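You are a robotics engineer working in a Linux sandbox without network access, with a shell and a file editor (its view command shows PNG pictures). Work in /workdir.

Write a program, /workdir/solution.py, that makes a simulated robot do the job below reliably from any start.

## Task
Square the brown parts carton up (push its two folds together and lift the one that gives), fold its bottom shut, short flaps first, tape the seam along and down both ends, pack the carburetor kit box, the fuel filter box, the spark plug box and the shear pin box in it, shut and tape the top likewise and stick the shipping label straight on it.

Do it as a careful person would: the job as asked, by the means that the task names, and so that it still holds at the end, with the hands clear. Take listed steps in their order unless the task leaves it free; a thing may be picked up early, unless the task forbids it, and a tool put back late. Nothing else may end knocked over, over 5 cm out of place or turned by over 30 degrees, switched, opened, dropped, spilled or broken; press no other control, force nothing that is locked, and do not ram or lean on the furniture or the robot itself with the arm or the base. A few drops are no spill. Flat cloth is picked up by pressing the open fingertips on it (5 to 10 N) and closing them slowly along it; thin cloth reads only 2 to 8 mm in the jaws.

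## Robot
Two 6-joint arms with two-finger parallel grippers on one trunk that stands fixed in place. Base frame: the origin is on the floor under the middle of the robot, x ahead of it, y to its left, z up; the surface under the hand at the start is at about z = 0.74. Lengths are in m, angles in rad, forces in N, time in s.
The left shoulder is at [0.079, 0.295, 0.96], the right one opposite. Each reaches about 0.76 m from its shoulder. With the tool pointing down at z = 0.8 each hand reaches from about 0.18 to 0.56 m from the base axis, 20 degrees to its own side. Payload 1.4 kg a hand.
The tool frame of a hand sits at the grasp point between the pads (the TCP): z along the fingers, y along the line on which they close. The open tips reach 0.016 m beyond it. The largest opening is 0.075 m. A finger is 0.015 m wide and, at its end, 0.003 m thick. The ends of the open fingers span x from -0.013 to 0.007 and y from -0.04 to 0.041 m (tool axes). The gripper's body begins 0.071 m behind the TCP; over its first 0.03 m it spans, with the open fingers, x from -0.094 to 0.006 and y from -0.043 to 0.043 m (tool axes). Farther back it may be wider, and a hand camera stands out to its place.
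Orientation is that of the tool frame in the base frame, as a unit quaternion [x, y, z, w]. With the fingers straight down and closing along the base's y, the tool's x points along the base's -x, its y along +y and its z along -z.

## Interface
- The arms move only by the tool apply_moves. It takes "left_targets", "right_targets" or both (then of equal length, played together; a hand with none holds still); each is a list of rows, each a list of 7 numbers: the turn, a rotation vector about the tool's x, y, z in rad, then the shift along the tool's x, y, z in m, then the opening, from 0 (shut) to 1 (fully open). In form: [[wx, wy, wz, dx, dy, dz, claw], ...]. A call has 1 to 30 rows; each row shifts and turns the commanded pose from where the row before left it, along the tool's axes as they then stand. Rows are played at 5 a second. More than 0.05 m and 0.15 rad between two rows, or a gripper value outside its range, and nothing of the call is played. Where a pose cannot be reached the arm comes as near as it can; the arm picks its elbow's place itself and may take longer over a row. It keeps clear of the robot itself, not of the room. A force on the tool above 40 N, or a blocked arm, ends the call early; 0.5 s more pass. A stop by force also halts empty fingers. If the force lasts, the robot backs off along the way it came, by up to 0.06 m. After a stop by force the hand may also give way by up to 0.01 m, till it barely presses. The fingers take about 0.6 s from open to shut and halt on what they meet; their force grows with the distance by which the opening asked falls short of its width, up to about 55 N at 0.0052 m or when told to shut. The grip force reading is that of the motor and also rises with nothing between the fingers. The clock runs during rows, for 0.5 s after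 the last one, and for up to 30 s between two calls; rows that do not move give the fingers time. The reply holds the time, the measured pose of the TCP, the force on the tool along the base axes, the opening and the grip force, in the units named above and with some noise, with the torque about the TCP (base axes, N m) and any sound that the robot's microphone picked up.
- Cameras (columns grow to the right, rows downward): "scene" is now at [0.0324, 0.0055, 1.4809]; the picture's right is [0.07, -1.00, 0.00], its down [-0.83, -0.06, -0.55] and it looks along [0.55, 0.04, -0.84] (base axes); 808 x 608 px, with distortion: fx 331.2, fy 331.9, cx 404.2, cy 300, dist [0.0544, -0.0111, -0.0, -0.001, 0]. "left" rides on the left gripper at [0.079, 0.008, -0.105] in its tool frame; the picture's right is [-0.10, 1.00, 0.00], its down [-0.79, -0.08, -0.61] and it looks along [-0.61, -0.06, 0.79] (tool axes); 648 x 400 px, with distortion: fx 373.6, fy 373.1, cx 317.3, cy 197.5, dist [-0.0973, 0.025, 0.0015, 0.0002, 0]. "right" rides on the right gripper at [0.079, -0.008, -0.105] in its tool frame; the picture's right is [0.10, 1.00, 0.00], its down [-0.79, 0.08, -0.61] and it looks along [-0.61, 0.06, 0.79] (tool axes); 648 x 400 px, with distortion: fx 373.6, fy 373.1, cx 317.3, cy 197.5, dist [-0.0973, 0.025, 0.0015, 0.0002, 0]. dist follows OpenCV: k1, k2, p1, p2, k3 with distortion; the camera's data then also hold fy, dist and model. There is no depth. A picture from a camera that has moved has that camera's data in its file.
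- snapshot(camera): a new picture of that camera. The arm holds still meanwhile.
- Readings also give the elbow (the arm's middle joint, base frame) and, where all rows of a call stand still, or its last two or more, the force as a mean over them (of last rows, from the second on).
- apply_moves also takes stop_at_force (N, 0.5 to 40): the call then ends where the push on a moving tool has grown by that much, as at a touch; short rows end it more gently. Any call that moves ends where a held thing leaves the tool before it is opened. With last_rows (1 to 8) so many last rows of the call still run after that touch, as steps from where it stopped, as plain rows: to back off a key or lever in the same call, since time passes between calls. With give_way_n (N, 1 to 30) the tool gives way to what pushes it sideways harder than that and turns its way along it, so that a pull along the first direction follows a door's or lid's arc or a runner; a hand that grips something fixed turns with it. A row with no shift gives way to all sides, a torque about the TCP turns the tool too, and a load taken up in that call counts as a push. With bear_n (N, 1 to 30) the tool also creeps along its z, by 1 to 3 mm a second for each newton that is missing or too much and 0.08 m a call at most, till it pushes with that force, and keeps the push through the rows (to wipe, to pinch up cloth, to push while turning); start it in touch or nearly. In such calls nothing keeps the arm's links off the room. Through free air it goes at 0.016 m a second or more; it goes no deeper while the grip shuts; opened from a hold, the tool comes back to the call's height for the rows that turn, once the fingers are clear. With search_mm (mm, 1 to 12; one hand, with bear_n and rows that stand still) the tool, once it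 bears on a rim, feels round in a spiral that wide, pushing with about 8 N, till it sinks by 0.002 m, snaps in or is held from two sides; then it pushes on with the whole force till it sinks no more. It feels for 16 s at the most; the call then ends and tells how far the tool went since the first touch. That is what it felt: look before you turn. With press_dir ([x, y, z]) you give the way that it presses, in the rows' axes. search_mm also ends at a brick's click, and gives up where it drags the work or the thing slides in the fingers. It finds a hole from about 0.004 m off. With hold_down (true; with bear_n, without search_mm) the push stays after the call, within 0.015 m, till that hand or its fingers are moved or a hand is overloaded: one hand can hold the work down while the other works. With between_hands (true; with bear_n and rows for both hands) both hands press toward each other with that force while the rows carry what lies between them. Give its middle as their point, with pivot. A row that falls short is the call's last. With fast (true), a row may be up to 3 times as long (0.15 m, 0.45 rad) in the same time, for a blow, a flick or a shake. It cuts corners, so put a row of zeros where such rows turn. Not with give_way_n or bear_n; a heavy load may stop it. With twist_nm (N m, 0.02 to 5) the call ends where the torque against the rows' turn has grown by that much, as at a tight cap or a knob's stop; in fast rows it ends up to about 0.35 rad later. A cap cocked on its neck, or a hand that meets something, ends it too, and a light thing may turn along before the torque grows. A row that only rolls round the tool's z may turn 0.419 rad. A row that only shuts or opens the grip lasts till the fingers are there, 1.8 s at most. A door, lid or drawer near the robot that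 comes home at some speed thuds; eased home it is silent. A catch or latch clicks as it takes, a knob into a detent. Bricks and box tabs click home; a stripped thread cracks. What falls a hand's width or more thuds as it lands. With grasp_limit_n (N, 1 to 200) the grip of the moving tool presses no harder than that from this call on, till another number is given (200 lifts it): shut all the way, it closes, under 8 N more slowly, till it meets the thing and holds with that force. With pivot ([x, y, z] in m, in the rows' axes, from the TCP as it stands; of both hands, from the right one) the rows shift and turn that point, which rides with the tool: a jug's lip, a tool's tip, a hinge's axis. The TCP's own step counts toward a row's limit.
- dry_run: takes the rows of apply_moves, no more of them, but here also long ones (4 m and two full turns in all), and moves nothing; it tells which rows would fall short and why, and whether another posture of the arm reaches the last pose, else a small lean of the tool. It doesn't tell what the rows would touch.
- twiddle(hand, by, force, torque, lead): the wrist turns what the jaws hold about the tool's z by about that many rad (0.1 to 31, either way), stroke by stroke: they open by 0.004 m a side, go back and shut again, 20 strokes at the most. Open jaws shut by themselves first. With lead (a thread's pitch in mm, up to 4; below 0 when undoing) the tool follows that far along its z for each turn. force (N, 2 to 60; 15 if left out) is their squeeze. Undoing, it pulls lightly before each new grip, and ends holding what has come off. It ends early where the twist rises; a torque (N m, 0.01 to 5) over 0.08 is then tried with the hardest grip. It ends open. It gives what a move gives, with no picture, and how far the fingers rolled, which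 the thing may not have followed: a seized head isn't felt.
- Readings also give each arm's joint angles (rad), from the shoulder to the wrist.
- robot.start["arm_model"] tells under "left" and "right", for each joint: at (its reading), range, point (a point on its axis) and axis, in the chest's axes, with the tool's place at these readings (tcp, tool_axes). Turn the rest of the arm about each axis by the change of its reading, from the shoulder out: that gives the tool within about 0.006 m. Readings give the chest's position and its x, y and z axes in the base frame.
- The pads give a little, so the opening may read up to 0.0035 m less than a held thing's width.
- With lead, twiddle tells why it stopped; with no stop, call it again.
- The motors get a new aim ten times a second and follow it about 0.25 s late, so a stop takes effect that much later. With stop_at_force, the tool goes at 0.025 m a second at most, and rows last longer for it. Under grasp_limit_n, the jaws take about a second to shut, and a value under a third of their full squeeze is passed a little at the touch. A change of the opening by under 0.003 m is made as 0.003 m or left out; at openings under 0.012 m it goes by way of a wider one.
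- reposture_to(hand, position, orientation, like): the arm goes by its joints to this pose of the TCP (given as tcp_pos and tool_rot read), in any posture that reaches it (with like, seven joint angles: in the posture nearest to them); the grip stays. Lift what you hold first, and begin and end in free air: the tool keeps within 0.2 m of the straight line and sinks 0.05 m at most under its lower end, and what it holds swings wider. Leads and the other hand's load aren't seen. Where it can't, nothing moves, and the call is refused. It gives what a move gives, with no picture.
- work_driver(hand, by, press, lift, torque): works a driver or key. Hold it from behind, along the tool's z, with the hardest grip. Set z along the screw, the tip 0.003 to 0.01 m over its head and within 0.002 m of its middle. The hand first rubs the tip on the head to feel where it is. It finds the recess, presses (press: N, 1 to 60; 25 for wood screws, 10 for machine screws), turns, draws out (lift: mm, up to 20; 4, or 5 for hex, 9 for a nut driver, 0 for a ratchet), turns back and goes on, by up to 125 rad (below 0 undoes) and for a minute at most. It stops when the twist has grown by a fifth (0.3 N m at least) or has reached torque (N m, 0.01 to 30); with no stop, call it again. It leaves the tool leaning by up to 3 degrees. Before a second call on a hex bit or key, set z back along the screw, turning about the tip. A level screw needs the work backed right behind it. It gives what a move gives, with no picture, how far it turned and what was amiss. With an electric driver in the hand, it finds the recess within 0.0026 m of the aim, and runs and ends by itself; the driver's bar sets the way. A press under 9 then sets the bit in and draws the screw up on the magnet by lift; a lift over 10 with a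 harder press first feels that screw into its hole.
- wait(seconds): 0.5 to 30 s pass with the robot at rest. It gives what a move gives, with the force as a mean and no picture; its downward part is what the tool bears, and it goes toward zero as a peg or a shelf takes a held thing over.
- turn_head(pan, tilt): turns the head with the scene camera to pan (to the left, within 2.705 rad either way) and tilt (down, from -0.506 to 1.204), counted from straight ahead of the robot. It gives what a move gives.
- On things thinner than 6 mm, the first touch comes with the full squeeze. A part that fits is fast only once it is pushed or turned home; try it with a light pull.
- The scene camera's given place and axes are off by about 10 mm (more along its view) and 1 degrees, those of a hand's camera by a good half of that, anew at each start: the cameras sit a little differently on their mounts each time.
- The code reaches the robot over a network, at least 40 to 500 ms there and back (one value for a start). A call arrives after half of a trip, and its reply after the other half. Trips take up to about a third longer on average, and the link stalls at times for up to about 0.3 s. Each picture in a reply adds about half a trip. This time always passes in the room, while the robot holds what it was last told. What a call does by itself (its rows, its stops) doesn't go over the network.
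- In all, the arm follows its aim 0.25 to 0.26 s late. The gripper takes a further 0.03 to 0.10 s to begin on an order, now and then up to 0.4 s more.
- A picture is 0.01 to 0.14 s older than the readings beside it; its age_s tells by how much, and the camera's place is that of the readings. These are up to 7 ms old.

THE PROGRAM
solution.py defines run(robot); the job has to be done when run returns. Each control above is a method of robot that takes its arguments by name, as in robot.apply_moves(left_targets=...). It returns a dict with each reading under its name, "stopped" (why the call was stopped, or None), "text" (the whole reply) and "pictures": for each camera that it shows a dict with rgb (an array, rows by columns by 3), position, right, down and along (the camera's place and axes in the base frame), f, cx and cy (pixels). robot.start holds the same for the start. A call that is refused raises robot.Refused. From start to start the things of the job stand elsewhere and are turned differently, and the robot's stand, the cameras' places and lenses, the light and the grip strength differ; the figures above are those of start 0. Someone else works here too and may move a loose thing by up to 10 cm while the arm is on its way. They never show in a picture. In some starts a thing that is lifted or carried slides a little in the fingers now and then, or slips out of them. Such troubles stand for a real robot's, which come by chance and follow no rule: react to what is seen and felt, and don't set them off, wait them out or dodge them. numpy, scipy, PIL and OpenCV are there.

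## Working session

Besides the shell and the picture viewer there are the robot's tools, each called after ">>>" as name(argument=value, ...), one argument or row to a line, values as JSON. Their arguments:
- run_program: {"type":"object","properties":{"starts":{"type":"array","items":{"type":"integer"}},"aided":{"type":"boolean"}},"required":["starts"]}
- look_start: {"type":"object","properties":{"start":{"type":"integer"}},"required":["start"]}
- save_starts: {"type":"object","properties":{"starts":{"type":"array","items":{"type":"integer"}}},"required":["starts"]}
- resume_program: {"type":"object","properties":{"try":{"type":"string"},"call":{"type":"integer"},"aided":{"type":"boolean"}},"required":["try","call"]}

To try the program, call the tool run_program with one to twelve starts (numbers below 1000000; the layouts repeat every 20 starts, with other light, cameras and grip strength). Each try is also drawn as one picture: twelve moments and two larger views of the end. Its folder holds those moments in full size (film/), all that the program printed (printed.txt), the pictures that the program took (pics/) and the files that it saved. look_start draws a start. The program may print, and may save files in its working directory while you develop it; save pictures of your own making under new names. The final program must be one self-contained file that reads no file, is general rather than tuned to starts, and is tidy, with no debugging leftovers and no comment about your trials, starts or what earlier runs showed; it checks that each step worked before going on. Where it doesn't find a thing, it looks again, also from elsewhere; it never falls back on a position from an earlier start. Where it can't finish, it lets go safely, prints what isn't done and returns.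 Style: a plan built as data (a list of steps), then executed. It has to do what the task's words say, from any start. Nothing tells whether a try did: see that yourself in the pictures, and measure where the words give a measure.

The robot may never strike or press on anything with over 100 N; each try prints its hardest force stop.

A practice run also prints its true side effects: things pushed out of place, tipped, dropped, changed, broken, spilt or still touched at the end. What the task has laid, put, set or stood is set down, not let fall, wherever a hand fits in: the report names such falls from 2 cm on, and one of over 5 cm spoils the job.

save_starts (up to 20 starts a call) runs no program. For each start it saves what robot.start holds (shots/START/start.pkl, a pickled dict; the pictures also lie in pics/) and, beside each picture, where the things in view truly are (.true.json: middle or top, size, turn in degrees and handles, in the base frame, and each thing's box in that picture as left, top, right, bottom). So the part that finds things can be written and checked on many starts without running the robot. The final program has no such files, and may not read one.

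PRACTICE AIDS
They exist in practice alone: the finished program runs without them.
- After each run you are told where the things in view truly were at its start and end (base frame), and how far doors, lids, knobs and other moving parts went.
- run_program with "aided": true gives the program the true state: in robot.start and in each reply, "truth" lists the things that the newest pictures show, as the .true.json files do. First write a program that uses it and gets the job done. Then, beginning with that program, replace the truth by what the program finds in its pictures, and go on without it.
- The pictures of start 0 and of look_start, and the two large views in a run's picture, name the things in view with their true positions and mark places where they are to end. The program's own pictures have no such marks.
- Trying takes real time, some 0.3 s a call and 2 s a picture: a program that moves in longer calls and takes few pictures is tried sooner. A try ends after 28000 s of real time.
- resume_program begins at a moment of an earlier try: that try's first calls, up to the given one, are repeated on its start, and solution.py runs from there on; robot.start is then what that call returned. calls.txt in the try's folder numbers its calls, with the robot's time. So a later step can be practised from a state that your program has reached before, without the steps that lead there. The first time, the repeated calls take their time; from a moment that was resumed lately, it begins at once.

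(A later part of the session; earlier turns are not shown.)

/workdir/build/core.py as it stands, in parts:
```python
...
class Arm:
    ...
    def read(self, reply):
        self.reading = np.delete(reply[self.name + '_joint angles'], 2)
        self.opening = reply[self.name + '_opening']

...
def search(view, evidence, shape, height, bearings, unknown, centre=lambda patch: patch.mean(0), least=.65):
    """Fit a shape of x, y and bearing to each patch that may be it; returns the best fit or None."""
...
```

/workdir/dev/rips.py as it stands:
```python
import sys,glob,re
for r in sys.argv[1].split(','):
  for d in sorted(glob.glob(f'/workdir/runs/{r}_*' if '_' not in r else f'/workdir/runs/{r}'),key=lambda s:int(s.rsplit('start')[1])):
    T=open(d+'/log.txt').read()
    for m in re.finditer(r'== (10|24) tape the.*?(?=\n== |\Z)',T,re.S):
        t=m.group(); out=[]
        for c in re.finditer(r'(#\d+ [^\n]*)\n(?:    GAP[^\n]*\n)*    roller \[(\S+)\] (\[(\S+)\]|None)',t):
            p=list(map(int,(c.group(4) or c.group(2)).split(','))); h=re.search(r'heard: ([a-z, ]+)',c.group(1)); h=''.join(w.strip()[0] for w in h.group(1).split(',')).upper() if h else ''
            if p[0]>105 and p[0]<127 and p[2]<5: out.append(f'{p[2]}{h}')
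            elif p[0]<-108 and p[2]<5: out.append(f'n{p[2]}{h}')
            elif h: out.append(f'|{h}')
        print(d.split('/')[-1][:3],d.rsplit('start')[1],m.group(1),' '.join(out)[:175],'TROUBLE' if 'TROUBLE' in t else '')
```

```bash
cd /workdir; dev/st 090 110; dev/lg 090_start7 1 1 150 | sed -n '/fuel/,$p' | head -40
```

```text
090_start7 #122 1 'the fuel filter box is not between the fingers') @check_grip:2145<grip_box:2160<move_box:2200<clear_work_area:
    #132 1 'the fuel filter box is not where it was') @see_box:2139<grip_box:2154<move_box:2200<clear_work_area:221
    #142 1 'the fuel filter box is not where it was') @see_box:2139<grip_box:2154<move_box:2200<clear_work_area:221
    #152 1 'the fuel filter box is not where it was') @see_box:2139<grip_box:2154<move_box:2200<clear_work_area:221
    END FAIL 1 t 271 real 208
090_start16 #283 10 'the tape does not take on the far end') @start:1888<tape:1965
    #369 10 'the tape does not run in one piece down the near end') @near_end:1953<tape:1970
    #742 22 'the carton does not stand as it should') @see_carton:1246<fold_long_flaps:1708
    #754 21 'the right hand falls short of its goal') @hands:2002<carry:2010<shift_carton:2032
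    #768 21 'the right hand falls short of its goal') @hands:2002<carry:2010<shift_carton:2032
    #782 21 'the right hand falls short of its goal') @hands:2002<carry:2010<shift_carton:2032
    #796 21 'the right hand falls short of its goal') @hands:2002<carry:2010<shift_carton:2032
    END FAIL 21 t 1458 real 1613
#110 look scene >find fuel filter box ([656,-37,740] 4.1 92 100) >move fuel filter box 160m -25m 50 [360,450,740] 30
#111 L 629,-37,843 e-1,2,3 o75 | lw2
#113 look left >box [-17,-2,0] -1.9 (90 31) ([-26,5] -2)
#114 L 616,-41,806 e3,-1,6 o75
#116 look left >box [12,1,0] 6.2 (75 100) ([-14,6] 4)
#117 L 620,-41,802 e0,-2,5 o75 >miss [-1,2,-6]
#118 L 622,-43,798 e2,-4,12 o75 >miss [-2,3,-10]
#119 L 619,-40,779 e1,-4,9 o75 >miss [0,1,-1]
#120 L 620,-41,773 e1,-4,10 o75 >miss [0,1,-3]
#121 L 620,-40,765 e1,-4,10 o75 >miss [0,0,-1]
#122 L 618,-38,757 e0,-2,3 o0
print: Trying to move the boxes out of the way: the fuel filter box is not between the fingers.
TROUBLE 1 Trouble('the fuel filter box is not between the fingers')
@ check_grip:2145 < grip_box:2160 < move_box:2200 < clear_work_area:2211 < carry_out:2501
#123 look scene
#124 L 614,-37,822 e-3,2,-15 o0
#125 R 260,-495,1105 e0,0,-5 o75
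#126 L 262,504,1030 e2,3,0 o75
#127 R 262,-500,1030 e2,0,0 o75
== 1 move the boxes out of the way (call 128, t 208)
#129 look scene >find fuel filter box ([656,-37,740] 3.9 92 100) >move fuel filter box 160m -25m 50 [360,450,740] 30
#130 L 630,-37,848 e-1,2,6 o75
#132 look left >box [0,0,0] 0m None ([-9,7] 0)
print: Trying to move the boxes out of the way: the fuel filter box is not where it was.
TROUBLE 1 Trouble('the fuel filter box is not where it was')
@ see_box:2139 < grip_box:2154 < move_box:2200 < clear_work_area:2211 < carry_out:2501
#133 look scene
#134 L 630,-37,927 e-1,1,-3 o75
#135 R 263,-499,1108 e1,1,-2 o75
#136 L 264,503,1030 e3,3,0 o75
#137 R 261,-500,1030 e1,0,0 o75
== 1 move the boxes out of the way (call 138, t 228)
#139 look scene >find fuel filter box ([656,-37,740] 4.0 92 100) >move fuel filter box 160m -25m 50 [360,450,740] 30
#140 L 632,-36,843 e1,3,4 o75
#142 look left >box [0,0,0] 0m None ([-9,7] 0)
print: Trying to move the boxes out of the way: the fuel filter box is not where it was.
TROUBLE 1 Trouble('the fuel filter box is not where it was')
@ see_box:2139 < grip_box:2154 < move_box:2200 < clear_work_area:2211 < carry_out:2501
#143 look scene
#144 L 629,-38,911 e-2,-1,-11 o75
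```

```bash
cd /workdir && dev/lg 090_start16 20 22 190 | tail -n +20 | head -75
```

```text
#650 L 244,388,799 e-5,-1,-3 o44
#651 L 298,417,803 e-2,-3,0 o44
#652 L 298,419,781 e-2,-1,4 o44 >miss [2,1,-4]
#653 L 299,420,767 e-2,-1,4 o44 >miss [1,0,-3]
#654 L 299,420,758 e-3,0,5 o44 >miss [1,0,-2]
#655 L 300,421,751 e-3,0,5 o44 >miss [0,-1,-2]
#656 L 299,420,750 e-3,0,5 o75
#657 L 297,418,831 e-3,-1,-1 o75 | fbf0
#658 L 258,498,1030 e-2,-2,0 o75
#659 look scene >find shear pin box ([301,412,740] 149.9 96 100)
#660 L 286,423,838 e-1,3,5 o75
#662 look left >box [-1,9,0] -759m (98 97) ([2,-7] -2)
#663 L 276,435,798 e-2,1,6 o75 | lbf0
#665 look left >box [2,0,0] 493m (95 100) ([4,-7] -1)
#666 L 276,435,794 e-3,1,5 o75 >miss [3,-2,-5]
#667 L 279,437,785 e-3,4,6 o75 >miss [1,-3,-4]
#668 L 279,434,773 e-3,3,6 o75 >miss [1,-1,-2]
#669 L 280,434,762 e-3,3,5 o75 | lbf90 >miss [0,0,1]
#670 L 281,433,758 e-2,2,5 o75 >miss [-1,0,-1]
#671 L 280,432,755 e-3,1,3 o44
#672 L 271,429,803 e-8,-4,-4 o44 | lbf0
#673 L 417,-48,1001 e-3,1,-2 o44 | C[416,-31,795]y-29t90 bbf90 fbf90
#674 L 416,-45,854 e-5,2,-10 o44
#675 L 425,-38,840 e-5,1,-2 o44 | rbf90 ltf0 >miss [6,-1,2]
#676 L 436,-26,821 e-8,4,-3 o44 | lbf90 lw0 >miss [5,-4,2]
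#677 L 446,-25,808 e-5,2,-3 o44 >miss [0,0,1]
#678 L 446,-27,798 e-4,1,2 o44 >miss [-1,2,-5]
#679 L 446,-27,780 e-4,0,1 o44 | lw88 >miss [0,1,-1]
#680 L 447,-26,767 e-3,0,1 o44 >miss [-1,1,-1]
#681 look left >down [1,-1,-1] ([-24,13,8] tilt 12 z 768m )
#682 L 447,-27,768 e-3,0,2 o53
#683 L 420,-45,886 e-1,2,-8 o53 | ltf-44 lbf0 rbf0
#684 look left
#685 L 421,-47,985 e-1,0,-7 o53
#686 L 259,497,1034 e-1,-3,4 o75
#687 look scene >carton [409,-41] -29.5 2.0 [-46.0,8.4,4.3,-0.2] 99 (err [-8,-10] 0 true -44,1,2,1) >packed ca -43,34,0 y2 t0; fu -49,-31,0 y2 t0; sp 53,-34,0 y-1 t0; sh 49,34,0 y-1 t0
== 21 fold the short top flaps (call 688, t 1227)
#689 look scene >carton [408,-41] -29.8 3.8 [-44.8,8.1,4.6,0.1] 99 (err [-9,-10] -1 true -44,1,2,1)
#690 L 229,59,957 e-3,-1,2 o75 | lbf90
#691 R 535,-117,957 e-3,-2,1 o0 | rbf90 bbf0 fbf0 lbf0
#692 L 235,56,885 e-2,-2,6 o75 R 531,-114,902 e-2,-2,1 o0 | lbf90
#693 look scene
#694 L 267,37,886 e-5,2,-2 o75 R 500,-98,894 e5,-6,-7 o0 | ltf-42 rtf4 >felt [-52.0,0.5] [66,49] ((4 0) (4 0)) [0,0,0]
#695 L 299,15,907 e-7,4,-7 o75 R 503,-94,893 e4,-3,-9 o0 | ltf-7 rtf3 >felt [-11.7,0.3] [63,48] ((4 -11) (4 6)) [0,0,0]
#696 L 325,3,905 e-11,6,-3 o75 R 482,-81,895 e16,-6,-7 o0 | C[402,-18,795]y-30t90 ltf30 rtf9 >felt [14.5,26.5] [62,56] ((4 -19) (4 13)) [0,0,0]
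#697 L 338,-4,896 e-6,-1,7 o75 R 472,-75,893 e25,-5,11 o0 | ltf42 rtf22 >felt [30.8,37.6] [59,61] ((4 -25) (4 12)) [0,0,0]
#698 L 346,-9,886 e2,-8,13 o75 R 469,-73,890 e24,-2,16 o0 | ltf52 rtf26 >felt [44.3,41.8] [56,60] ((4 -25) (4 7)) [0,0,0]
#699 L 346,-8,883 e5,-10,15 o75 R 470,-74,889 e22,-1,18 o0 | ltf54 >felt [45.5,41.4] [54,59] ((4 -25) (4 2)) [0,0,0]
#700 L 345,-8,882 e4,-10,15 o75 R 469,-75,887 e25,-2,20 o0 | rtf27 >felt [45.9,43.3] [53,57] ((4 -24) (5 -2)) [0,0,0]
#701 look scene >felt [45.9,43.3] [53,57] ((5 -24) (5 -2)) [0,0,0]
#702 L 351,-12,870 e6,-13,15 o75 R 471,-78,877 e28,-4,18 o0 | ltf68 rtf29 >felt [61.2,49.2] [51,48] ((5 -22) (5 -4)) [0,0,0]
#703 L 348,-8,855 e7,-13,19 o75 R 465,-73,875 e26,-2,20 o0 | C[396,-14,795]y-31t90 bbf90 fbf90 ltf83 rtf28 rbf0 >felt [76.9,55.2] [42,53] ((5 -19) (5 4)) [0,0,0]
#704 L 348,-8,846 e4,-11,17 o75 R 469,-74,867 e30,-3,19 o0 | ltf92 rtf26 >felt [89.0,61.3] [41,45] ((5 -5) (5 6)) [0,0,0]
#705 L 351,-10,838 e4,-10,13 o75 R 456,-69,860 e22,0,16 o0 | C[378,-3,795]y-31t90 ltf91 rtf16 >felt [99.7,74.6] [45,55] ((5 9) (5 16)) [0,0,0]
#706 L 353,-9,827 e8,-12,16 o75 R 448,-71,840 e10,0,11 o0 | C[369,3,795]y-32t90 ltf90 rtf13 >felt [111.8,95.6] [49,59] ((5 18) (5 16)) [0,0,0]
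#707 L 348,-8,810 e15,-17,18 o75 R 445,-79,798 e-5,0,-8 o0 | C[367,4,795]y-32t90 ltf101 rbf90 >felt [131.3,129.4] [54,75] ((5 24) (5 12)) [0,0,0]
#708 L 338,1,799 e14,-16,15 o75 R 491,-95,788 e-5,0,-8 o0 | C[359,9,795]y-33t90 ltf108 rbf0 >felt [149.7,170.2] [54,59] ((5 25) (5 -8)) [0,0,0]
#710 look scene
#711 L 322,5,949 e-3,-1,-5 o75 R 488,-85,956 e-1,1,0 o0 | ltf64
#712 L 257,498,1033 e-3,-2,2 o75 | rbf90 lbf0 lw0
#713 R 262,-498,1030 e2,1,0 o75
#714 look scene >carton [354,-1] -33.4 640m [95.0,19.3,5.3,-0.9] 99 (err [-5,-10] 0 true 64,13,1,1)
== 22 fold the long top flaps (call 715, t 1275)
#716 look scene >carton [354,-1] -33.3 856m [95.5,19.7,5.5,-1.0] 99 (err [-5,-10] 0 true 64,13,1,1)
#717 L 304,67,968 e-3,1,1 o24 | lbf90 lw88 rbf0
#718 R 234,-61,967 e2,-2,-2 o0
#719 L 305,64,871 e-2,-2,4 o0 R 234,-53,899 e0,1,3 o0 | rbf90
#720 L 303,67,848 e10,-12,15 o0 R 247,-33,900 e-4,-4,-4 o0 | ltf89 >felt [-7.4] [51] ((5 0)) [0,0,0]
#721 L 299,63,845 e13,8,10 o0 R 256,-19,909 e-12,-8,-21 o0 | btf2 ltf95 >felt [9.4] [60] ((5 3)) [584,-145,0]
#722 L 299,62,845 e6,7,9 o0 R 254,-18,884 e-17,-12,-25 o0 | C[359,11,795]y-33t90 ltf96 >felt [15.2] [36] ((5 -3)) [1.6,0.1,0.0]
#723 L 302,63,845 e4,9,7 o0 R 261,-14,886 e-17,-17,-32 o0 | C[365,16,796]y-33t90 ltf95 >felt [24.9] [41] ((5 15)) [2.6,0.5,0.0]
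#724 L 305,61,846 e4,8,7 o0 R 269,-4,890 e-14,-16,-28 o0 | C[372,25,795]y-34t90 ltf93 >felt [36.3] [50] ((5 25)) [3.3,0.9,0.0] >felt [36.3] [50] ((5 25)) [0,0,0]
#725 L 302,59,846 e19,2,12 o0 R 269,3,878 e-17,-13,-22 o0 | C[373,30,795]y-36t90 ltf94 >felt [50.7] [46] ((5 25)) [286,595,0]
#726 L 302,61,845 e14,-3,12 o0 R 269,5,861 e-17,-12,-19 o0 | C[374,32,795]y-36t90 ltf95 >felt [73.1] [39] ((5 25)) [1.0,1.3,0.0]
#727 L 304,65,844 e10,-8,12 o0 R 272,8,847 e-9,-3,3 o0 | C[375,35,795]y-37t90 btf0 >felt [93.9] [41] ((5 25)) [1.7,1.9,0.0]
```

```bash
cd /workdir && cat > dev/sf.py <<'E'
"""short flap statistics: per felt step, carton slide along and true angles"""
import sys,glob,re,numpy as np
for run in sys.argv[1:]:
  for d in sorted(glob.glob(f'/workdir/runs/{run}' if '_' in run else f'/workdir/runs/{run}_start*'),key=lambda s:int(s.rsplit('start')[1])):
    T=open(d+'/log.txt').read()
    for m in re.finditer(r'== (\d+) fold the short (\w+).*?(?=\n==|\nEND)',T,re.S):
        s=m.group(); top=m.group(2)=='top'; n,f=('ltf','rtf') if top else ('rbf','lbf'); c0=None; out=[]; sl=0
        L=s.split('\n')
        for i,l in enumerate(L):
            c=re.search(r'C\[([-\d,]+)\]',l)
            if c:
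                c=np.array(c.group(1).split(','),float)[:2]; c0=c if c0 is None else c0; sl=(c-c0)@[.87,-.5]
            if l.startswith('#') and i+1<len(L) and 'felt' in L[i+1] and 'look' not in l:
                g=lambda k:(re.findall(k+r'(-?\d+)',l) or ['.'])[0]
                out.append(f"{g(n)}/{g(f)}"+(f"({sl:.0f})" if c is not None else ''))
        print(d.split('/')[-1].replace('start',''),m.group(2)[:3],' '.join(out),'=>',(re.findall(r'true ([-\d,]+)',s) or ['?'])[-1],f'slide {sl:.0f}','TROUBLE'*('TROUBLE' in s))
E
python3 dev/sf.py 081 085 086 090 | cut -c1-250; grep -n "force: float" runs/081_start11/core_used.py; grep -n -A22 "^def fold_short_flaps" runs/081_start11/core_used.py | tail -12
```

```text
081_4 bot 5/3(-10) 17/13(-11) 21/20(-11) 25/33(-11) 32/44(-11) 44/46(-12) 57/60 76/73 94/88 108/115 128/142 146/148 147/148 => 88,88,0,-23 slide -3 
081_4 top -38/-18(-8) -7/3(-8) 19/26(-8) 29/45(-8) 41/55(-8) 54/70(-8) 69/87(-8) 87/100(-8) 105/121(-8) 129/133(-8) 135/138(-8) 135/139(-8) => 81,83,1,1 slide 0 
081_4 top 81/83(-10) 81/83(-10) 81/83(-10) 81/88(-10) 100/111(-10) 129/141(-10) 135/146(-10) 135/146(-10) => 82,88,13,5 slide 1 
081_4 top 82/88(-14) 82/88(-14) 82/88(-14) 82/88(-14) 98/118(-14) 120/138(-14) 135/141(-14) 135/141(-14) => 82,88,11,5 slide -1 
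081_8 bot 6/3(-6) 20/12(-9) 27/17(-9) 37/21(-10) 54/26(-17) 55/41(-17) 72/52 89/65 106/80 117/98 139/130 149/145 149/148 => 89,89,0,-22 slide -12 
081_8 top -39/-27(-3) -8/-13(-4) 23/12(-4) 40/33(-4) 50/50(-4) 66/64(-4) 80/80(-4) 101/100(-4) 130/130(-4) 135/148(-4) => 80,88,1,1 slide -2 
081_8 top 80/88(-8) 80/88(-8) 80/88(-8) 80/90(-8) 102/119(-8) 127/145(-8) 135/146(-8) 135/146(-8) => 82,88,1,8 slide 0 
081_8 top 82/88(-14) 82/88(-14) 82/88(-14) 83/90(-14) 110/118(-14) 135/147(-14) 135/148(-14) => 82,90,1,9 slide 0 
081_9 bot 4/3(-12) 17/14(-14) 25/21(-15) 35/32(-15) 42/40(-15) 58/48 77/57 82/64 83/68 121/93 144/131 147/148 147/149 => 98,97,-1,-25 slide -11 
081_11 bot 6/3(-6) 20/13(-8) 30/20(-12) 41/28(-13) 52/39(-13) 72/50(-18) 97/66(-18) 111/82(-18) 124/98(-18) 142/130(-18) 149/148(-18) 149/149(-16) => 90,89,0,-23 slide -13 
081_11 top -44/-13(-2) -10/-8(-2) 17/12(-2) 33/29(-2) 44/46(-2) 57/59(-2) 71/74(-2) 84/92(-2) 110/120(-2) 135/145(-2) 135/146(-2) => 81,87,1,1 slide -1 
081_13 bot 7/3(-12) 20/12(-11) 28/17(-12) 38/24(-12) 51/28(-17) 52/34(-17) 53/36(-17) 53/38(-18) 69/45(-18) 81/51(-18) 81/55(-18) 89/77(-18) 106/102(-18) 126/139(-18) 148/149(-15) => 89,90,-1,-27 slide -6 
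081_13 top -39/-20(-5) -4/-7(-5) 23/13(-5) 33/31(-5) 44/51(-5) 57/68(-5) 70/86(-5) 83/106(-5) 106/121(-5) 130/140(-5) 135/143(-5) 135/144(-5) => 81,87,0,0 slide -1 
081_16 bot 3/3(7) 17/14(4) 21/22(4) 30/34(4) 44/48(4) 57/59(4) 75/74(5) 96/91(5) 114/117(5) 140/144(4) 146/146(4) 146/147(4) => 95,95,0,-23 slide 1 
081_16 top -38/-26(-13) -5/-14(-13) 22/9(-13) 40/31(-13) 45/52(-13) 59/68(-13) 74/86(-13) 90/105(-13) 115/131(-13) 135/148(-13) 135/148(-13) => 81,89,1,1 slide 0 
081_17 bot 6/4(-3) 22/13(-5) 33/22(-5) 53/24(-14) 56/35(-14) 57/36(-14) 57/37(-14) 74/46 90/56 102/66 112/78 118/88 130/115 149/144 150/149 => 90,89,0,-21 slide -10 
081_18 bot 5/3(-10) 21/13(-12) 30/17(-12) 47/18(-20) 57/22(-26) 57/32(-26) 57/34(-26) 73/46 92/60 104/75 114/92 133/124 151/146 151/148 => 90,89,0,-24 slide -16 
081_18 top -37/-24(-8) -4/-6(-8) 22/18(-8) 36/37(-8) 41/56(-8) 51/70(-8) 61/85(-8) 72/94(-8) 84/109(-8) 104/121(-8) 124/134(-8) 135/139(-8) 135/141(-8) => 81,84,0,0 slide 0 
081_19 bot 5/2(-8) 20/13(-10) 30/19(-11) 50/22(-18) 53/32(-18) 53/37(-18) 71/47(-19) 94/61(-19) 109/76(-19) 118/94(-19) 138/127(-19) 149/147(-17) 149/149(-17) => 90,89,0,-22 slide -11 
081_19 top -43/-20(-3) -12/-5(-3) 16/18(-3) 23/38(-3) 32/56(-3) 38/56(-3) 50/74(0) 60/92(8) 74/106(8) 86/115(8) 94/123(8) 114/127(8) 135/135(8) 135/137(8) 135/142(5) 135/146(1) => 82,88,-2,0 slide -1 
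085_16 bot 5/5(-3) 18/14(-4) 23/22(-5) 27/34(-5) 36/46(-5) 48/47(-5) 65/59(-5) 84/72(-5) 100/88(-5) 115/111(-5) 138/138(-5) 148/147(-5) => 88,88,0,-20 slide -1 
085_16 top -38/2(-0) -6/2(-0) 25/10(-10) 41/14(-16) 49/18(-16) 54/22(-15) 55/27(-15) 55/27(-15) 55/31(-15) 65/41(-15) 73/53(-15) 83/68(-16) 93/88(-16) 105/126(-16) 118/145(-16) 135/147(-16) => 80,88,1,-2 slide -8 
085_16 top 80/88(28) 80/88(28) 80/88(28) 80/88(28) 80/91(28) 82/105(28) 99/132(28) 119/144(28) 135/147(28) 135/148(28) => 82,90,1,0 slide 28 
085_16 top 82/90(21) 82/90(21) 82/90(21) 82/90(21) 82/90(21) 82/92(21) 83/105(22) 102/130(22) 116/144(22) 134/146(22) 135/148(22) => 82,90,1,0 slide 21 
085_16 top 82/90(21) 82/90(21) 82/90(20) 82/90(20) 82/94(20) 85/111(20) 101/136(20) 114/144(20) 133/146(21) 135/147(21) 135/147(21) => 82,90,1,1 slide 21 
086_7 bot 4/3(-5) 17/12(-8) 23/18(-9) 26/25(-9) 36/38(-9) 49/41(-9) 67/54(-10) 86/68(-9) 102/85(-9) 115/104(-9) 139/136(-9) 147/147(-8) 147/148(-8) => 88,89,0,-22 slide -9 
086_7 bot  => 88,89,2,51 slide 0 
086_16 bot 3/2(7) 15/22(5) 18/37(6) 24/45(7) 37/46(7) 45/46(7) 59/52(7) 77/56(7) 90/80(5) 120/101(5) 145/135(5) 147/151(5) => 98,97,-1,-22 slide 1 
086_16 bot  => 89,90,4,53 slide 0 
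086_16 bot  => 90,90,9,53 slide 0 
086_16 top -38/2(-0) -6/2(-0) 2/2(-2) 2/2(-2) 2/2(-2) 2/2(-2) 2/2(-2) 2/2(-2) 2/2(-2) 2/2(-2) 2/2(-3) 2/2(-3) 2/2(-3) 2/2(-3) 2/2(-3) 2/2(-3) 2/2(-3) 2/2(-3) 2/2(-3) 2/2(-3) 2/2(-3) 2/2(-3) 2/2(-3) 2/2(-3) 2/2(-3) 2/2(-3) 2/2(-3) 2/2(-3) 2/2(-3) 2/2(
086_16 top 2/2(-24) 2/2(-22) 2/2(-22) 2/2(-22) 2/2(-22) 2/2(-22) 2/2(-22) 2/2(-22) 2/2(-22) 2/2(-22) 2/2(-22) 2/2(-22) 2/2(-22) 2/2(-22) 2/2(-22) 2/2(-22) 2/2(-22) 2/2(-22) 2/2(-22) 2/2(-22) 2/2(-22) 2/2(-22) 2/2(-22) 2/2(-22) 2/2(-22) 2/2(-22) 2/2(-
086_16 top 2/2(-20) 2/2(-19) 2/2(-19) 2/2(-19) 2/2(-19) 2/2(-19) 2/2(-19) 2/2(-19) 2/2(-19) 2/2(-19) 2/2(-19) 2/2(-19) 2/2(-19) 2/2(-19) 2/2(-19) 2/2(-19) 2/2(-19) 2/2(-19) 2/2(-19) 2/2(-19) 2/2(-19) 2/2(-19) 2/2(-19) 2/2(-19) 2/2(-19) 2/2(-19) 2/2(-
086_16 top 2/2(-31) 2/2(-30) 2/2(-30) 2/2(-30) 2/2(-30) 2/2(-30) 2/2(-30) 2/2(-30) 2/2(-30) 2/2(-30) 2/2(-30) 2/2(-30) 2/2(-30) 2/2(-30) 2/2(-30) 2/2(-30) 2/2(-30) 2/2(-30) 2/2(-30) 2/2(-30) 2/2(-29) 2/2(-29) 2/2(-29) 2/2(-29) 2/2(-29) 2/2(-29) 2/2(-
086_16 top 2/2(-25) 2/2(-23) 2/2(-23) 2/2(-23) 2/2(-23) 2/2(-23) 2/2(-23) 2/2(-23) 2/2(-23) 2/2(-23) 2/2(-23) 2/2(-23) 2/2(-23) 2/2(-23) 2/2(-23) 2/2(-23) 2/2(-23) 2/2(-23) 2/2(-23) 2/2(-23) 2/2(-23) 2/2(-23) 2/2(-23) 2/2(-23) 2/2(-23) 2/2(-23) 2/2(-
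090_16 bot 6/3(-0) 20/12(-3) 27/20(-4) 35/30(-4) 48/44(-6) 66/56(-7) 87/71(-8) 104/89(-8) 124/118(-8) 147/145(-8) 149/148(-7) => 97,96,0,-17 slide -9 
090_16 top -42/4(4) -7/3(4) 30/9(-15) 42/22(-15) 52/26(-15) 54/26(-15) 54/27(-15) 68/29(-15) 83/28(-22) 92/26(-22) 91/16(-43) 90/13(-54) 101/13(-56) 108/13(-66) => 64,13,1,1 slide -65 
090_16 top  => 64,13,1,1 slide 0 TROUBLE
090_16 top  => 64,13,1,1 slide 0 TROUBLE
090_16 top  => 64,13,1,1 slide 0 TROUBLE
090_16 top  => 64,13,1,1 slide 0 TROUBLE
1496:    force: float = 4
1560-                90: (bearing + 142, 41, 24), 145: (bearing + 130, 28, 6)}, 0)
1561-    folds = near, far
1562-    edges = [(fold, Carton.FLAP * sin(angle), Carton.FLAP * cos(angle) - .02, angle)
1563-             for fold, angle in zip(folds, np.minimum(carton.flaps, 0))]
1564-    for fold, inward, _, _ in edges:
1565-        job.travel(fold.arm, fold.beside(inward - .04, .11, -45))
1566-    body.move({fold.arm: [fold.beside(inward - .035, up, angle)] for fold, inward, up, angle in edges})
1567-    body.look()  #DEV
1568-    body.move({fold.arm: [replace(fold.beside(inward - .005, up, angle), push=2 * fold.inward)]
1569-               for fold, inward, up, angle in edges}, step=.012)
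1570-    turn_flaps(body, folds, 45)
1571-    body.look()  #DEV
```

```bash
cd /workdir; for r in 081_start11 082_start0; do grep -n -A24 "^def spread" runs/$r/core_used.py | cut -d- -f2- | cut -c1-160; done; for f in runs/08[125]_start*/log.txt; do awk -v F=$f '/^== 16 /{f=1;next} /^== /{f=0} f&&/carton \[/{printf "%s %s | ", (n++?"":F), $0} f&&/TROUBLE/{printf "TROUBLE "} END{if(n)print ""}' $f | sed 's/  */ /g; s/(err[^t]*true//g; s/runs.//; s/.log.txt//' | cut -c1-220; done
```

```text
2062:def spread_short_flaps(job):
    """Bend both short flaps outward, out of the way of the hand's camera."""
    body, carton = job.body, job.see_carton()
    folds = (Fold(body.left, carton.point(-.107, 0, -.008), -carton.along, {0: (carton.bearing, 20, 0)}, 1, .05),
             Fold(body.right, carton.point(.107, 0, -.008), carton.along, {0: (carton.bearing + 80, 38, -10)}, 0, .05))
    for fold in folds:
        job.travel(fold.arm, fold.beside(-.025, .11, 0))
    body.move({fold.arm: [fold.beside(-.025, .05, 0), fold.goal(-5, 2 * fold.inward)] for fold in folds}, step=.012)
    turn_flaps(body, folds, 58)
    body.wait(4)
    body.look()  #DEV
    body.move({fold.arm: [fold.goal(30), fold.beside(0, .06, 0), fold.beside(0, .11, 0)] for fold in folds}, step=.02)
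    job.park()
    if job.see_carton([-35, -35, 0, 0]).flaps[0] > -22:
        raise Trouble('the near flap does not stay out of the way')


def pack(job, number):
    """Set a box down in its slot in the carton."""
    body, left, box, slot = job.body, job.body.left, job.boxes[number], SLOTS[number]
    carton = keep_in_place(job)
    job.find(box)
    if best_grip(job, box, [slot.hold])[0] < .14:
        move_box(job, box)
    _, hold, bearing = best_grip(job, box, [slot.hold])
2154:def spread_near_flap(job):
    """Bend the near flap outward, out of the way of the hand's camera. The right hand holds the far one."""
    body, carton = job.body, keep_in_place(job)
    left, right = body.arms
    fold = Fold(left, carton.point(-.107, 0, -.008), -carton.along, {0: (carton.bearing, 20, 0)}, 1, .048)
    pinch = Goal(carton.point(.107, 0, .035), tool(carton.bearing + 90, 35), .8)
    job.travel(left, fold.beside(-.035, .11, 0))
    job.travel(right, pinch.shifted(Z * .08))
    body.move({left: [fold.beside(-.035, .045, 0)], right: [pinch]}, step=.015)
    body.set_grip(right, 0, grasp_limit_n=200)
    right.put_back = partial(body.release, right, pinch.grip)
    if not .0012 < right.opening < .009:
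        raise Trouble('the far flap is not between the fingers')
    body.go(left, fold.goal(-5, 2 * fold.inward), step=.012)
    turn_flaps(body, [fold], 60, right.here(push=-3 * Z))
    body.wait(4)
    body.look()  #DEV
    body.move({left: [fold.goal(30), fold.beside(0, .06, 0), fold.beside(0, .11, 0)], right: [right.here()]}, step=.02)
    right.put_back()
    body.go(right, pinch.shifted(Z * .08), step=.02)
    job.park()
    if job.see_carton([-35, 0, 0, 0]).flaps[0] > -25:
        raise Trouble('the near flap does not stay out of the way')


081_start11 carton [410,-45] -33.8 1.2 [8.3,8.4,5.7,-1.1] 100  1,0,2,1) | carton [418,-53] -33.6 2.8 [-44.7,-16.5,5.8,-0.9] 98  -44,-25,2,1) | 
081_start13 carton [408,-19] -32.2 1.9 [2.1,8.1,5.7,-1.1] 99  1,0,2,1) | carton [396,-14] -34.2 2.3 [-39.9,-23.8,6.3,-1.4] 98  -41,-33,1,1) | 
081_start16 carton [412,-43] -34.9 -2.3 [-4.3,9.5,5.3,-2.7] 99  0,1,1,2) | carton [433,-39] -33.1 -2.1 [8.0,14.0,-5.5,4.8] 99  1,1,1,2) | TROUBLE carton [433,-40] -33.5 -1.9 [8.2,13.4,-6.4,5.3] 98  1,1,1,2) | carton [440
081_start18 carton [408,-41] -35.1 1.7 [-0.6,4.1,2.2,0.7] 99  1,0,2,1) | carton [395,-33] -36.7 1.2 [-39.0,-30.9,2.6,0.6] 98  -39,-33,2,1) | 
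081_start19 carton [407,-38] -33.0 1.0 [2.7,6.9,3.7,0.0] 99  1,1,2,0) | carton [402,-33] -33.4 2.3 [-41.9,-26.5,3.7,0.4] 98  -44,-32,2,0) | 
081_start4 carton [409,-39] -35.0 1.1 [8.0,6.4,4.4,0.6] 99  1,0,2,1) | carton [391,-34] -37.6 2.7 [-37.5,-30.2,4.9,0.4] 98  -41,-33,2,1) | 
081_start8 carton [409,-38] -32.8 1.2 [2.8,5.5,3.7,-0.0] 99  1,1,1,1) | carton [409,-35] -33.1 2.2 [-43.3,-29.2,4.2,-0.6] 99  -44,-35,1,1) | 
081_start9 carton [409,-49] -34.5 1.1 [7.3,3.8,6.0,-3.4] 99  1,0,2,2) | carton [448,-92] -36.4 1.4 [-22.4,1.3,5.3,-2.9] 99  -23,-2,1,1) | 
082_start0 carton [410,-43] -32.7 924m [3.5,6.6,3.6,0.2] 96  1,0,2,1) | carton [406,-34] -34.7 2.0 [-41.5,4.8,4.1,0.4] 96  -42,1,1,1) | 
082_start1 carton [408,-42] -33.2 1.2 [1.4,2.9,1.4,1.0] 99  1,1,2,1) | carton [410,-36] -36.4 2.2 [-42.2,1.4,1.7,1.1] 99  -43,-1,1,1) | 
082_start10 carton [409,-43] -32.7 2.0 [10.8,5.3,3.2,1.2] 100  1,1,2,2) | carton [410,-36] -35.3 1.8 [-36.5,4.4,3.2,1.4] 100  -36,0,1,2) | 
082_start12 carton [408,-39] -30.8 1.5 [4.1,9.9,6.4,-1.3] 100  1,0,2,1) | carton [405,-36] -31.2 1.8 [-38.1,7.9,6.1,-1.1] 99  -37,1,2,1) | 
082_start14 carton [411,-42] -30.8 2.0 [-1.5,6.8,3.7,0.1] 99  1,0,2,1) | carton [408,-39] -32.0 2.5 [-39.2,6.6,3.8,0.2] 98  -39,2,2,1) | 
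082_start9 carton [412,-49] -32.8 1.3 [7.2,5.3,3.1,2.5] 100  1,0,2,3) | carton [415,-52] -33.1 1.6 [-33.2,5.4,2.4,2.7] 99  -33,1,2,3) | 
085_start16 carton [410,-48] -31.9 99m [9.0,7.4,8.3,8.6] 98  1,0,1,2) | carton [417,-49] -32.5 192m [-42.9,5.6,8.3,12.2] 97  -41,0,1,1) | 
```

```bash
cd /workdir && dev/lg 090_start16 10 10 150 | sed -n '1,22p'; echo ...;  dev/lg 090_start16 10 10 150 | sed -n '/^#32[0-9]/,/^#36[9]/p' | cut -c1-170 | head -64; python3 dev/views.py 3 .75 - runs/090_start7/v113_left.pkl runs/090_start7/v116_left.pkl runs/090_start7/v132_left.pkl
```

```text
### 090_start16
== 10 tape the bottom (call 263, t 459)
#264 L 345,-4,1015 e-1,1,0 o75 | fbf53 btf0
#265 L 341,2,928 e27,-26,42 o74 | bbf90 btf2 fbf86 lw0
#266 L 339,-1,927 e18,-18,45 o68 | C[416,-28,869]y153t90 btf4 fbf88
#267 L 340,-2,928 e17,-23,45 o63 | C[416,-27,869]y153t90 btf3 fbf89
#268 L 340,-4,927 e18,-26,46 o55 | C[418,-26,869]y153t90 btf2 fbf90
#269 L 340,-5,927 e18,-31,46 o47 | C[418,-24,869]y153t90 btf0
#270 L 341,-6,927 e19,-34,46 o42 | C[420,-23,869]y153t90
#271 L 341,-7,927 e20,-37,47 o35 | C[420,-22,869]y153t90 >straddle [-5,-5,2]
#272 look scene | ftf4 lw88
#273 R 572,-106,1139 e6,0,-48 o22
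#274 L 341,-7,928 e31,-38,51 o35 R 570,-106,1062 e-4,0,-33 o22 >roller [150,1,-35] [152,-9,-31] [-1,-3]
#275 L 341,-7,927 e31,-38,51 o35 R 550,-96,1040 e-2,-1,-42 o22 >roller [124,-2,-56] [129,-13,-54] [1,1]
#276 R 544,-90,1044 e1,-2,-41 o22 >roller [117,0,-52] [122,-11,-49] [1,2]
#277 R 539,-91,1049 e6,-7,-39 o22 >roller [118,0,-49] [121,-12,-47] [0,2]
#278 R 534,-89,1052 e10,-10,-35 o22 >roller [118,0,-46] [120,-12,-44] [0,1]
#279 L 340,-6,927 e5,-19,38 o35 R 545,-93,1058 e43,-28,4 o22 | C[420,-23,869]y153t90 ftf3 >roller [127,1,-40] [120,-15,-40] [-1,-2]
#280 R 546,-93,1053 e41,-25,1 o22 >roller [121,1,-44] [120,-14,-44] [-2,-2]
#281 L 340,-7,927 e3,-18,37 o35 R 547,-94,1054 e46,-26,2 o22 >roller [123,1,-43] [121,-16,-44] [-2,-1]
#282 L 340,-7,927 e1,-17,36 o35 R 547,-94,1055 e49,-27,1 o22 >roller [122,1,-42] [120,-15,-44] [-3,0]
#283 L 340,-6,926 e0,-16,35 o35 R 547,-96,1056 e54,-30,1 o22 >roller [121,-2,-41] [120,-19,-42] [-2,2]
...
#320 L 343,-3,928 e27,-28,42 o74 | C[419,-31,869]y152t90 bbf90 fbf85 lbf90 rbf90 lw0
#321 L 343,-4,928 e17,-20,45 o69 | C[418,-32,869]y152t90 fbf88
#322 L 343,-6,928 e18,-24,46 o61 | C[420,-30,869]y152t90 fbf89
#323 L 342,-7,927 e17,-29,46 o56 | C[420,-29,869]y152t90 fbf90
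#324 L 342,-9,927 e16,-32,46 o48 | C[420,-28,869]y152t90 btf-2
#325 L 342,-10,927 e17,-37,47 o40 | C[422,-26,869]y152t90
#326 L 343,-11,927 e18,-40,48 o35 >straddle [-5,-6,1]
#327 look scene | ftf4 lw88
#328 R 574,-113,1139 e6,-2,-47 o22 | btf-3
#329 L 343,-11,928 e30,-38,51 o35 R 572,-112,1065 e-4,-1,-30 o22 | btf-2 >roller [151,1,-32] [154,-9,-29] [-1,-4]
#330 R 553,-102,1039 e-1,-3,-42 o22 >roller [126,-2,-58] [130,-12,-54] [0,0]
#331 R 544,-97,1043 e0,-3,-42 o22 >roller [117,-1,-54] [122,-12,-49] [1,2]
#332 R 541,-96,1048 e5,-8,-39 o22 >roller [117,-1,-49] [120,-10,-46] [1,2]
#333 R 536,-93,1051 e10,-11,-36 o22 >roller [117,2,-47] [119,-9,-44] [0,2]
#334 L 342,-11,927 e4,-20,38 o35 R 547,-98,1058 e43,-28,4 o22 heard: rip | ftf3 >roller [127,2,-40] [121,-13,-38] [-1,-1]
#335 R 549,-102,1065 e42,-29,-3 o22 >roller [122,-3,-32] [121,-17,-32] [1,0]
#336 R 549,-101,1067 e46,-32,-13 o22 >roller [121,-3,-30] [120,-18,-30] [3,5]
#337 R 548,-98,1073 e45,-31,-16 o22 >roller [122,-2,-23] [121,-17,-22] [5,10]
#338 R 547,-97,1084 e45,-32,-17 o22 >roller [123,-2,-13] [121,-16,-12] [6,11]
#339 R 547,-95,1089 e47,-32,-18 o22 >roller [123,-1,-7] [120,-14,-5] [6,13]
#340 L 343,-12,928 e15,-28,44 o35 R 528,-78,1109 e13,-9,-21 o22 heard: rip >roller [91,7,12] [92,-6,14] [2,7]
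#341 L 343,-12,927 e30,-40,51 o35 R 489,-64,1113 e-3,5,21 o22 heard: rip | btf0 >roller [76,3,14] [77,-9,13] [-1,0] >bias [1,-7,-10]
#342 look scene
#343 L 342,-13,928 e26,-37,49 o35 R 472,-57,1113 e7,-1,27 o22 >roller [67,2,14] [68,-13,14] [-2,0]
#344 L 342,-13,927 e26,-37,49 o35 R 449,-46,1113 e7,0,28 o22 >roller [43,0,14] [43,-15,13] [-2,0]
#345 L 343,-13,928 e26,-37,49 o35 R 429,-35,1114 e9,0,28 o22 >roller [22,1,15] [23,-16,14] [-3,0]
#346 L 401,162,989 e-2,2,1 o35
#347 R 397,-19,1115 e7,0,30 o22 | C[422,-28,869]y152t90 ftf2 >roller [-13,0,16] [-11,-15,14] [-3,0]
#348 R 357,3,1114 e7,1,32 o22 heard: snap >roller [-43,2,16] [-42,-15,15] [-4,0]
#349 R 299,34,1105 e7,1,32 o22 | ftf0 >roller [-70,3,17] [-70,-13,14] [-6,0]
#350 R 239,62,1080 e4,-2,24 o22 >roller [-91,-1,18] [-95,-16,12] [-6,0]
#351 look scene
#352 L 461,-44,957 e-1,1,5 o0
#353 L 463,-43,924 e16,-18,40 o0
#354 L 463,-43,924 e16,-18,40 o0 R 235,65,1078 e3,-1,13 o22 >roller [-93,-3,17] [-97,-19,13] [-4,0]
#355 R 233,66,1079 e2,-3,8 o22 >roller [-95,-4,14] [-101,-19,12] [-1,0]
#356 R 232,69,1077 e4,-5,8 o22 >roller [-97,-4,14] [-101,-21,13] [2,0]
#357 R 229,73,1078 e4,-6,4 o22 >roller [-101,-2,14] [-106,-18,13] [3,0]
#358 R 220,80,1065 e-1,-2,-14 o22 >roller [-121,-2,-4] [-126,-17,-4] [5,0]
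#359 R 216,87,1051 e-2,0,-30 o22 >roller [-123,7,-15] [-129,-8,-14] [0,-2]
#360 L 462,-44,924 e28,-24,42 o0 R 215,84,1047 e-13,11,-27 o22 heard: rip >roller [-120,0,-18] [-125,-15,-16] [0,-1]
#361 L 463,-45,925 e46,-32,43 o0 R 216,82,1046 e-27,24,-20 o22 | C[422,-30,869]y153t90 >roller [-119,-1,-19] [-125,-12,-16] [1,-1]
#362 R 216,82,1041 e-27,23,-15 o22 heard: rip >roller [-119,1,-24] [-125,-11,-23] [0,-4]
#363 R 215,82,1027 e-27,23,-13 o22 >roller [-119,2,-37] [-125,-11,-37] [-1,-6]
#364 R 215,82,1013 e-27,24,-13 o22 heard: rip >roller [-120,2,-52] [-124,-12,-51] [-2,-7]
#365 L 462,-45,924 e37,-28,43 o0 R 231,68,1019 e-23,14,-30 o22 heard: snap >roller [-118,-4,-59] [-124,-16,-57] [1,-4]
#366 L 463,-44,924 e16,-18,40 o0 R 230,74,1038 e-4,-2,-46 o22 >roller [-153,-1,-55] [-161,-13,-54] [1,1]
#367 L 489,10,985 e-3,1,1 o0
#368 L 259,496,1035 e0,-3,5 o75
#369 R 249,67,1162 e-1,5,-44 o22 >roller [-158,5,61] [-164,-7,64] [-2,1]
```

View /workdir/pics/a.png

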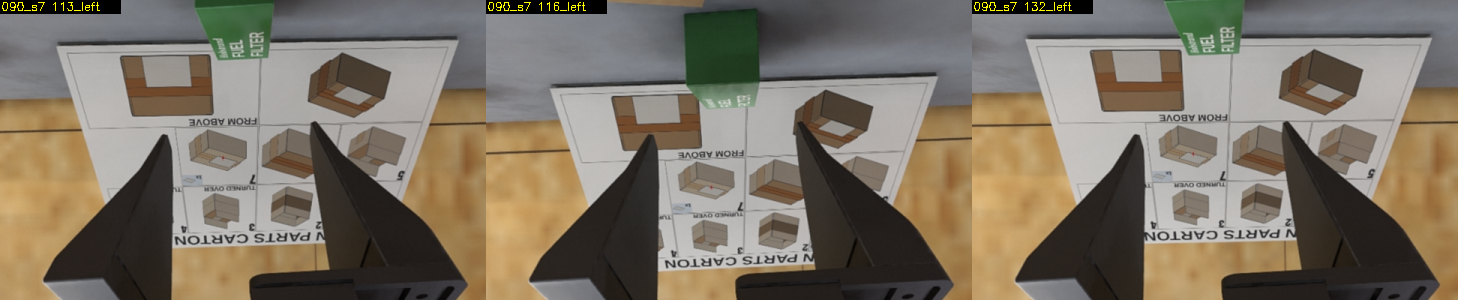

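```bash
cd /workdir && ls runs/090_start16/v[234]*scene* | tr '\n' ' ' | sed 's/runs.090_start16.//g'; python3 dev/views.py 3 2.2 300,160,520,380 runs/090_start16/v{284,342,351,370}_scene.pkl $(ls runs/090_start16/v3[89]*scene* runs/090_start16/v4[0-6]*scene* | sed -n '1p;$p'); python3 dev/rips.py 090 089 088 086 2>&1 | cut -c1-200 | head -20
```

```text
v200_scene.pkl v204_scene.pkl v206_scene.pkl v221_scene.pkl v225_scene.pkl v236_scene.pkl v240_scene.pkl v242_scene.pkl v244_scene.pkl v255_scene.pkl v256_scene.pkl v258_scene.pkl v272_scene.pkl v284_scene.pkl v294_scene.pkl v295_scene.pkl v300_scene.pkl v304_scene.pkl v310_scene.pkl v311_scene.pkl v313_scene.pkl v327_scene.pkl v342_scene.pkl v351_scene.pkl v370_scene.pkl v380_scene.pkl v381_scene.pkl v383_scene.pkl v397_scene.pkl v410_scene.pkl v419_scene.pkl v438_scene.pkl v445_scene.pkl v447_scene.pkl v452_scene.pkl v456_scene.pkl v462_scene.pkl v464_scene.pkl v465_scene.pkl v470_scene.pkl v476_scene.pkl v482_scene.pkl v484_scene.pkl v485_scene.pkl v490_scene.pkl v496_scene.pkl 090 16 10 -49 -47 -44 -40 -44 -44 -44 -42 TROUBLE
090 16 10 -49 -46 -44 -38R -32 -30 -22 -12 -5 |R |R |S n-4 n-14 n-16R n-16 n-23R n-37 n-51R n-57S n-54 TROUBLE
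090 16 10 -52 -47 -39R -33 -31 -22 -12 -8 |R |RR |R |R |R |R |R |RR |R n-21 n-13 n-14 n-14R n-23R n-37 n-48R n-57S n-49 
```

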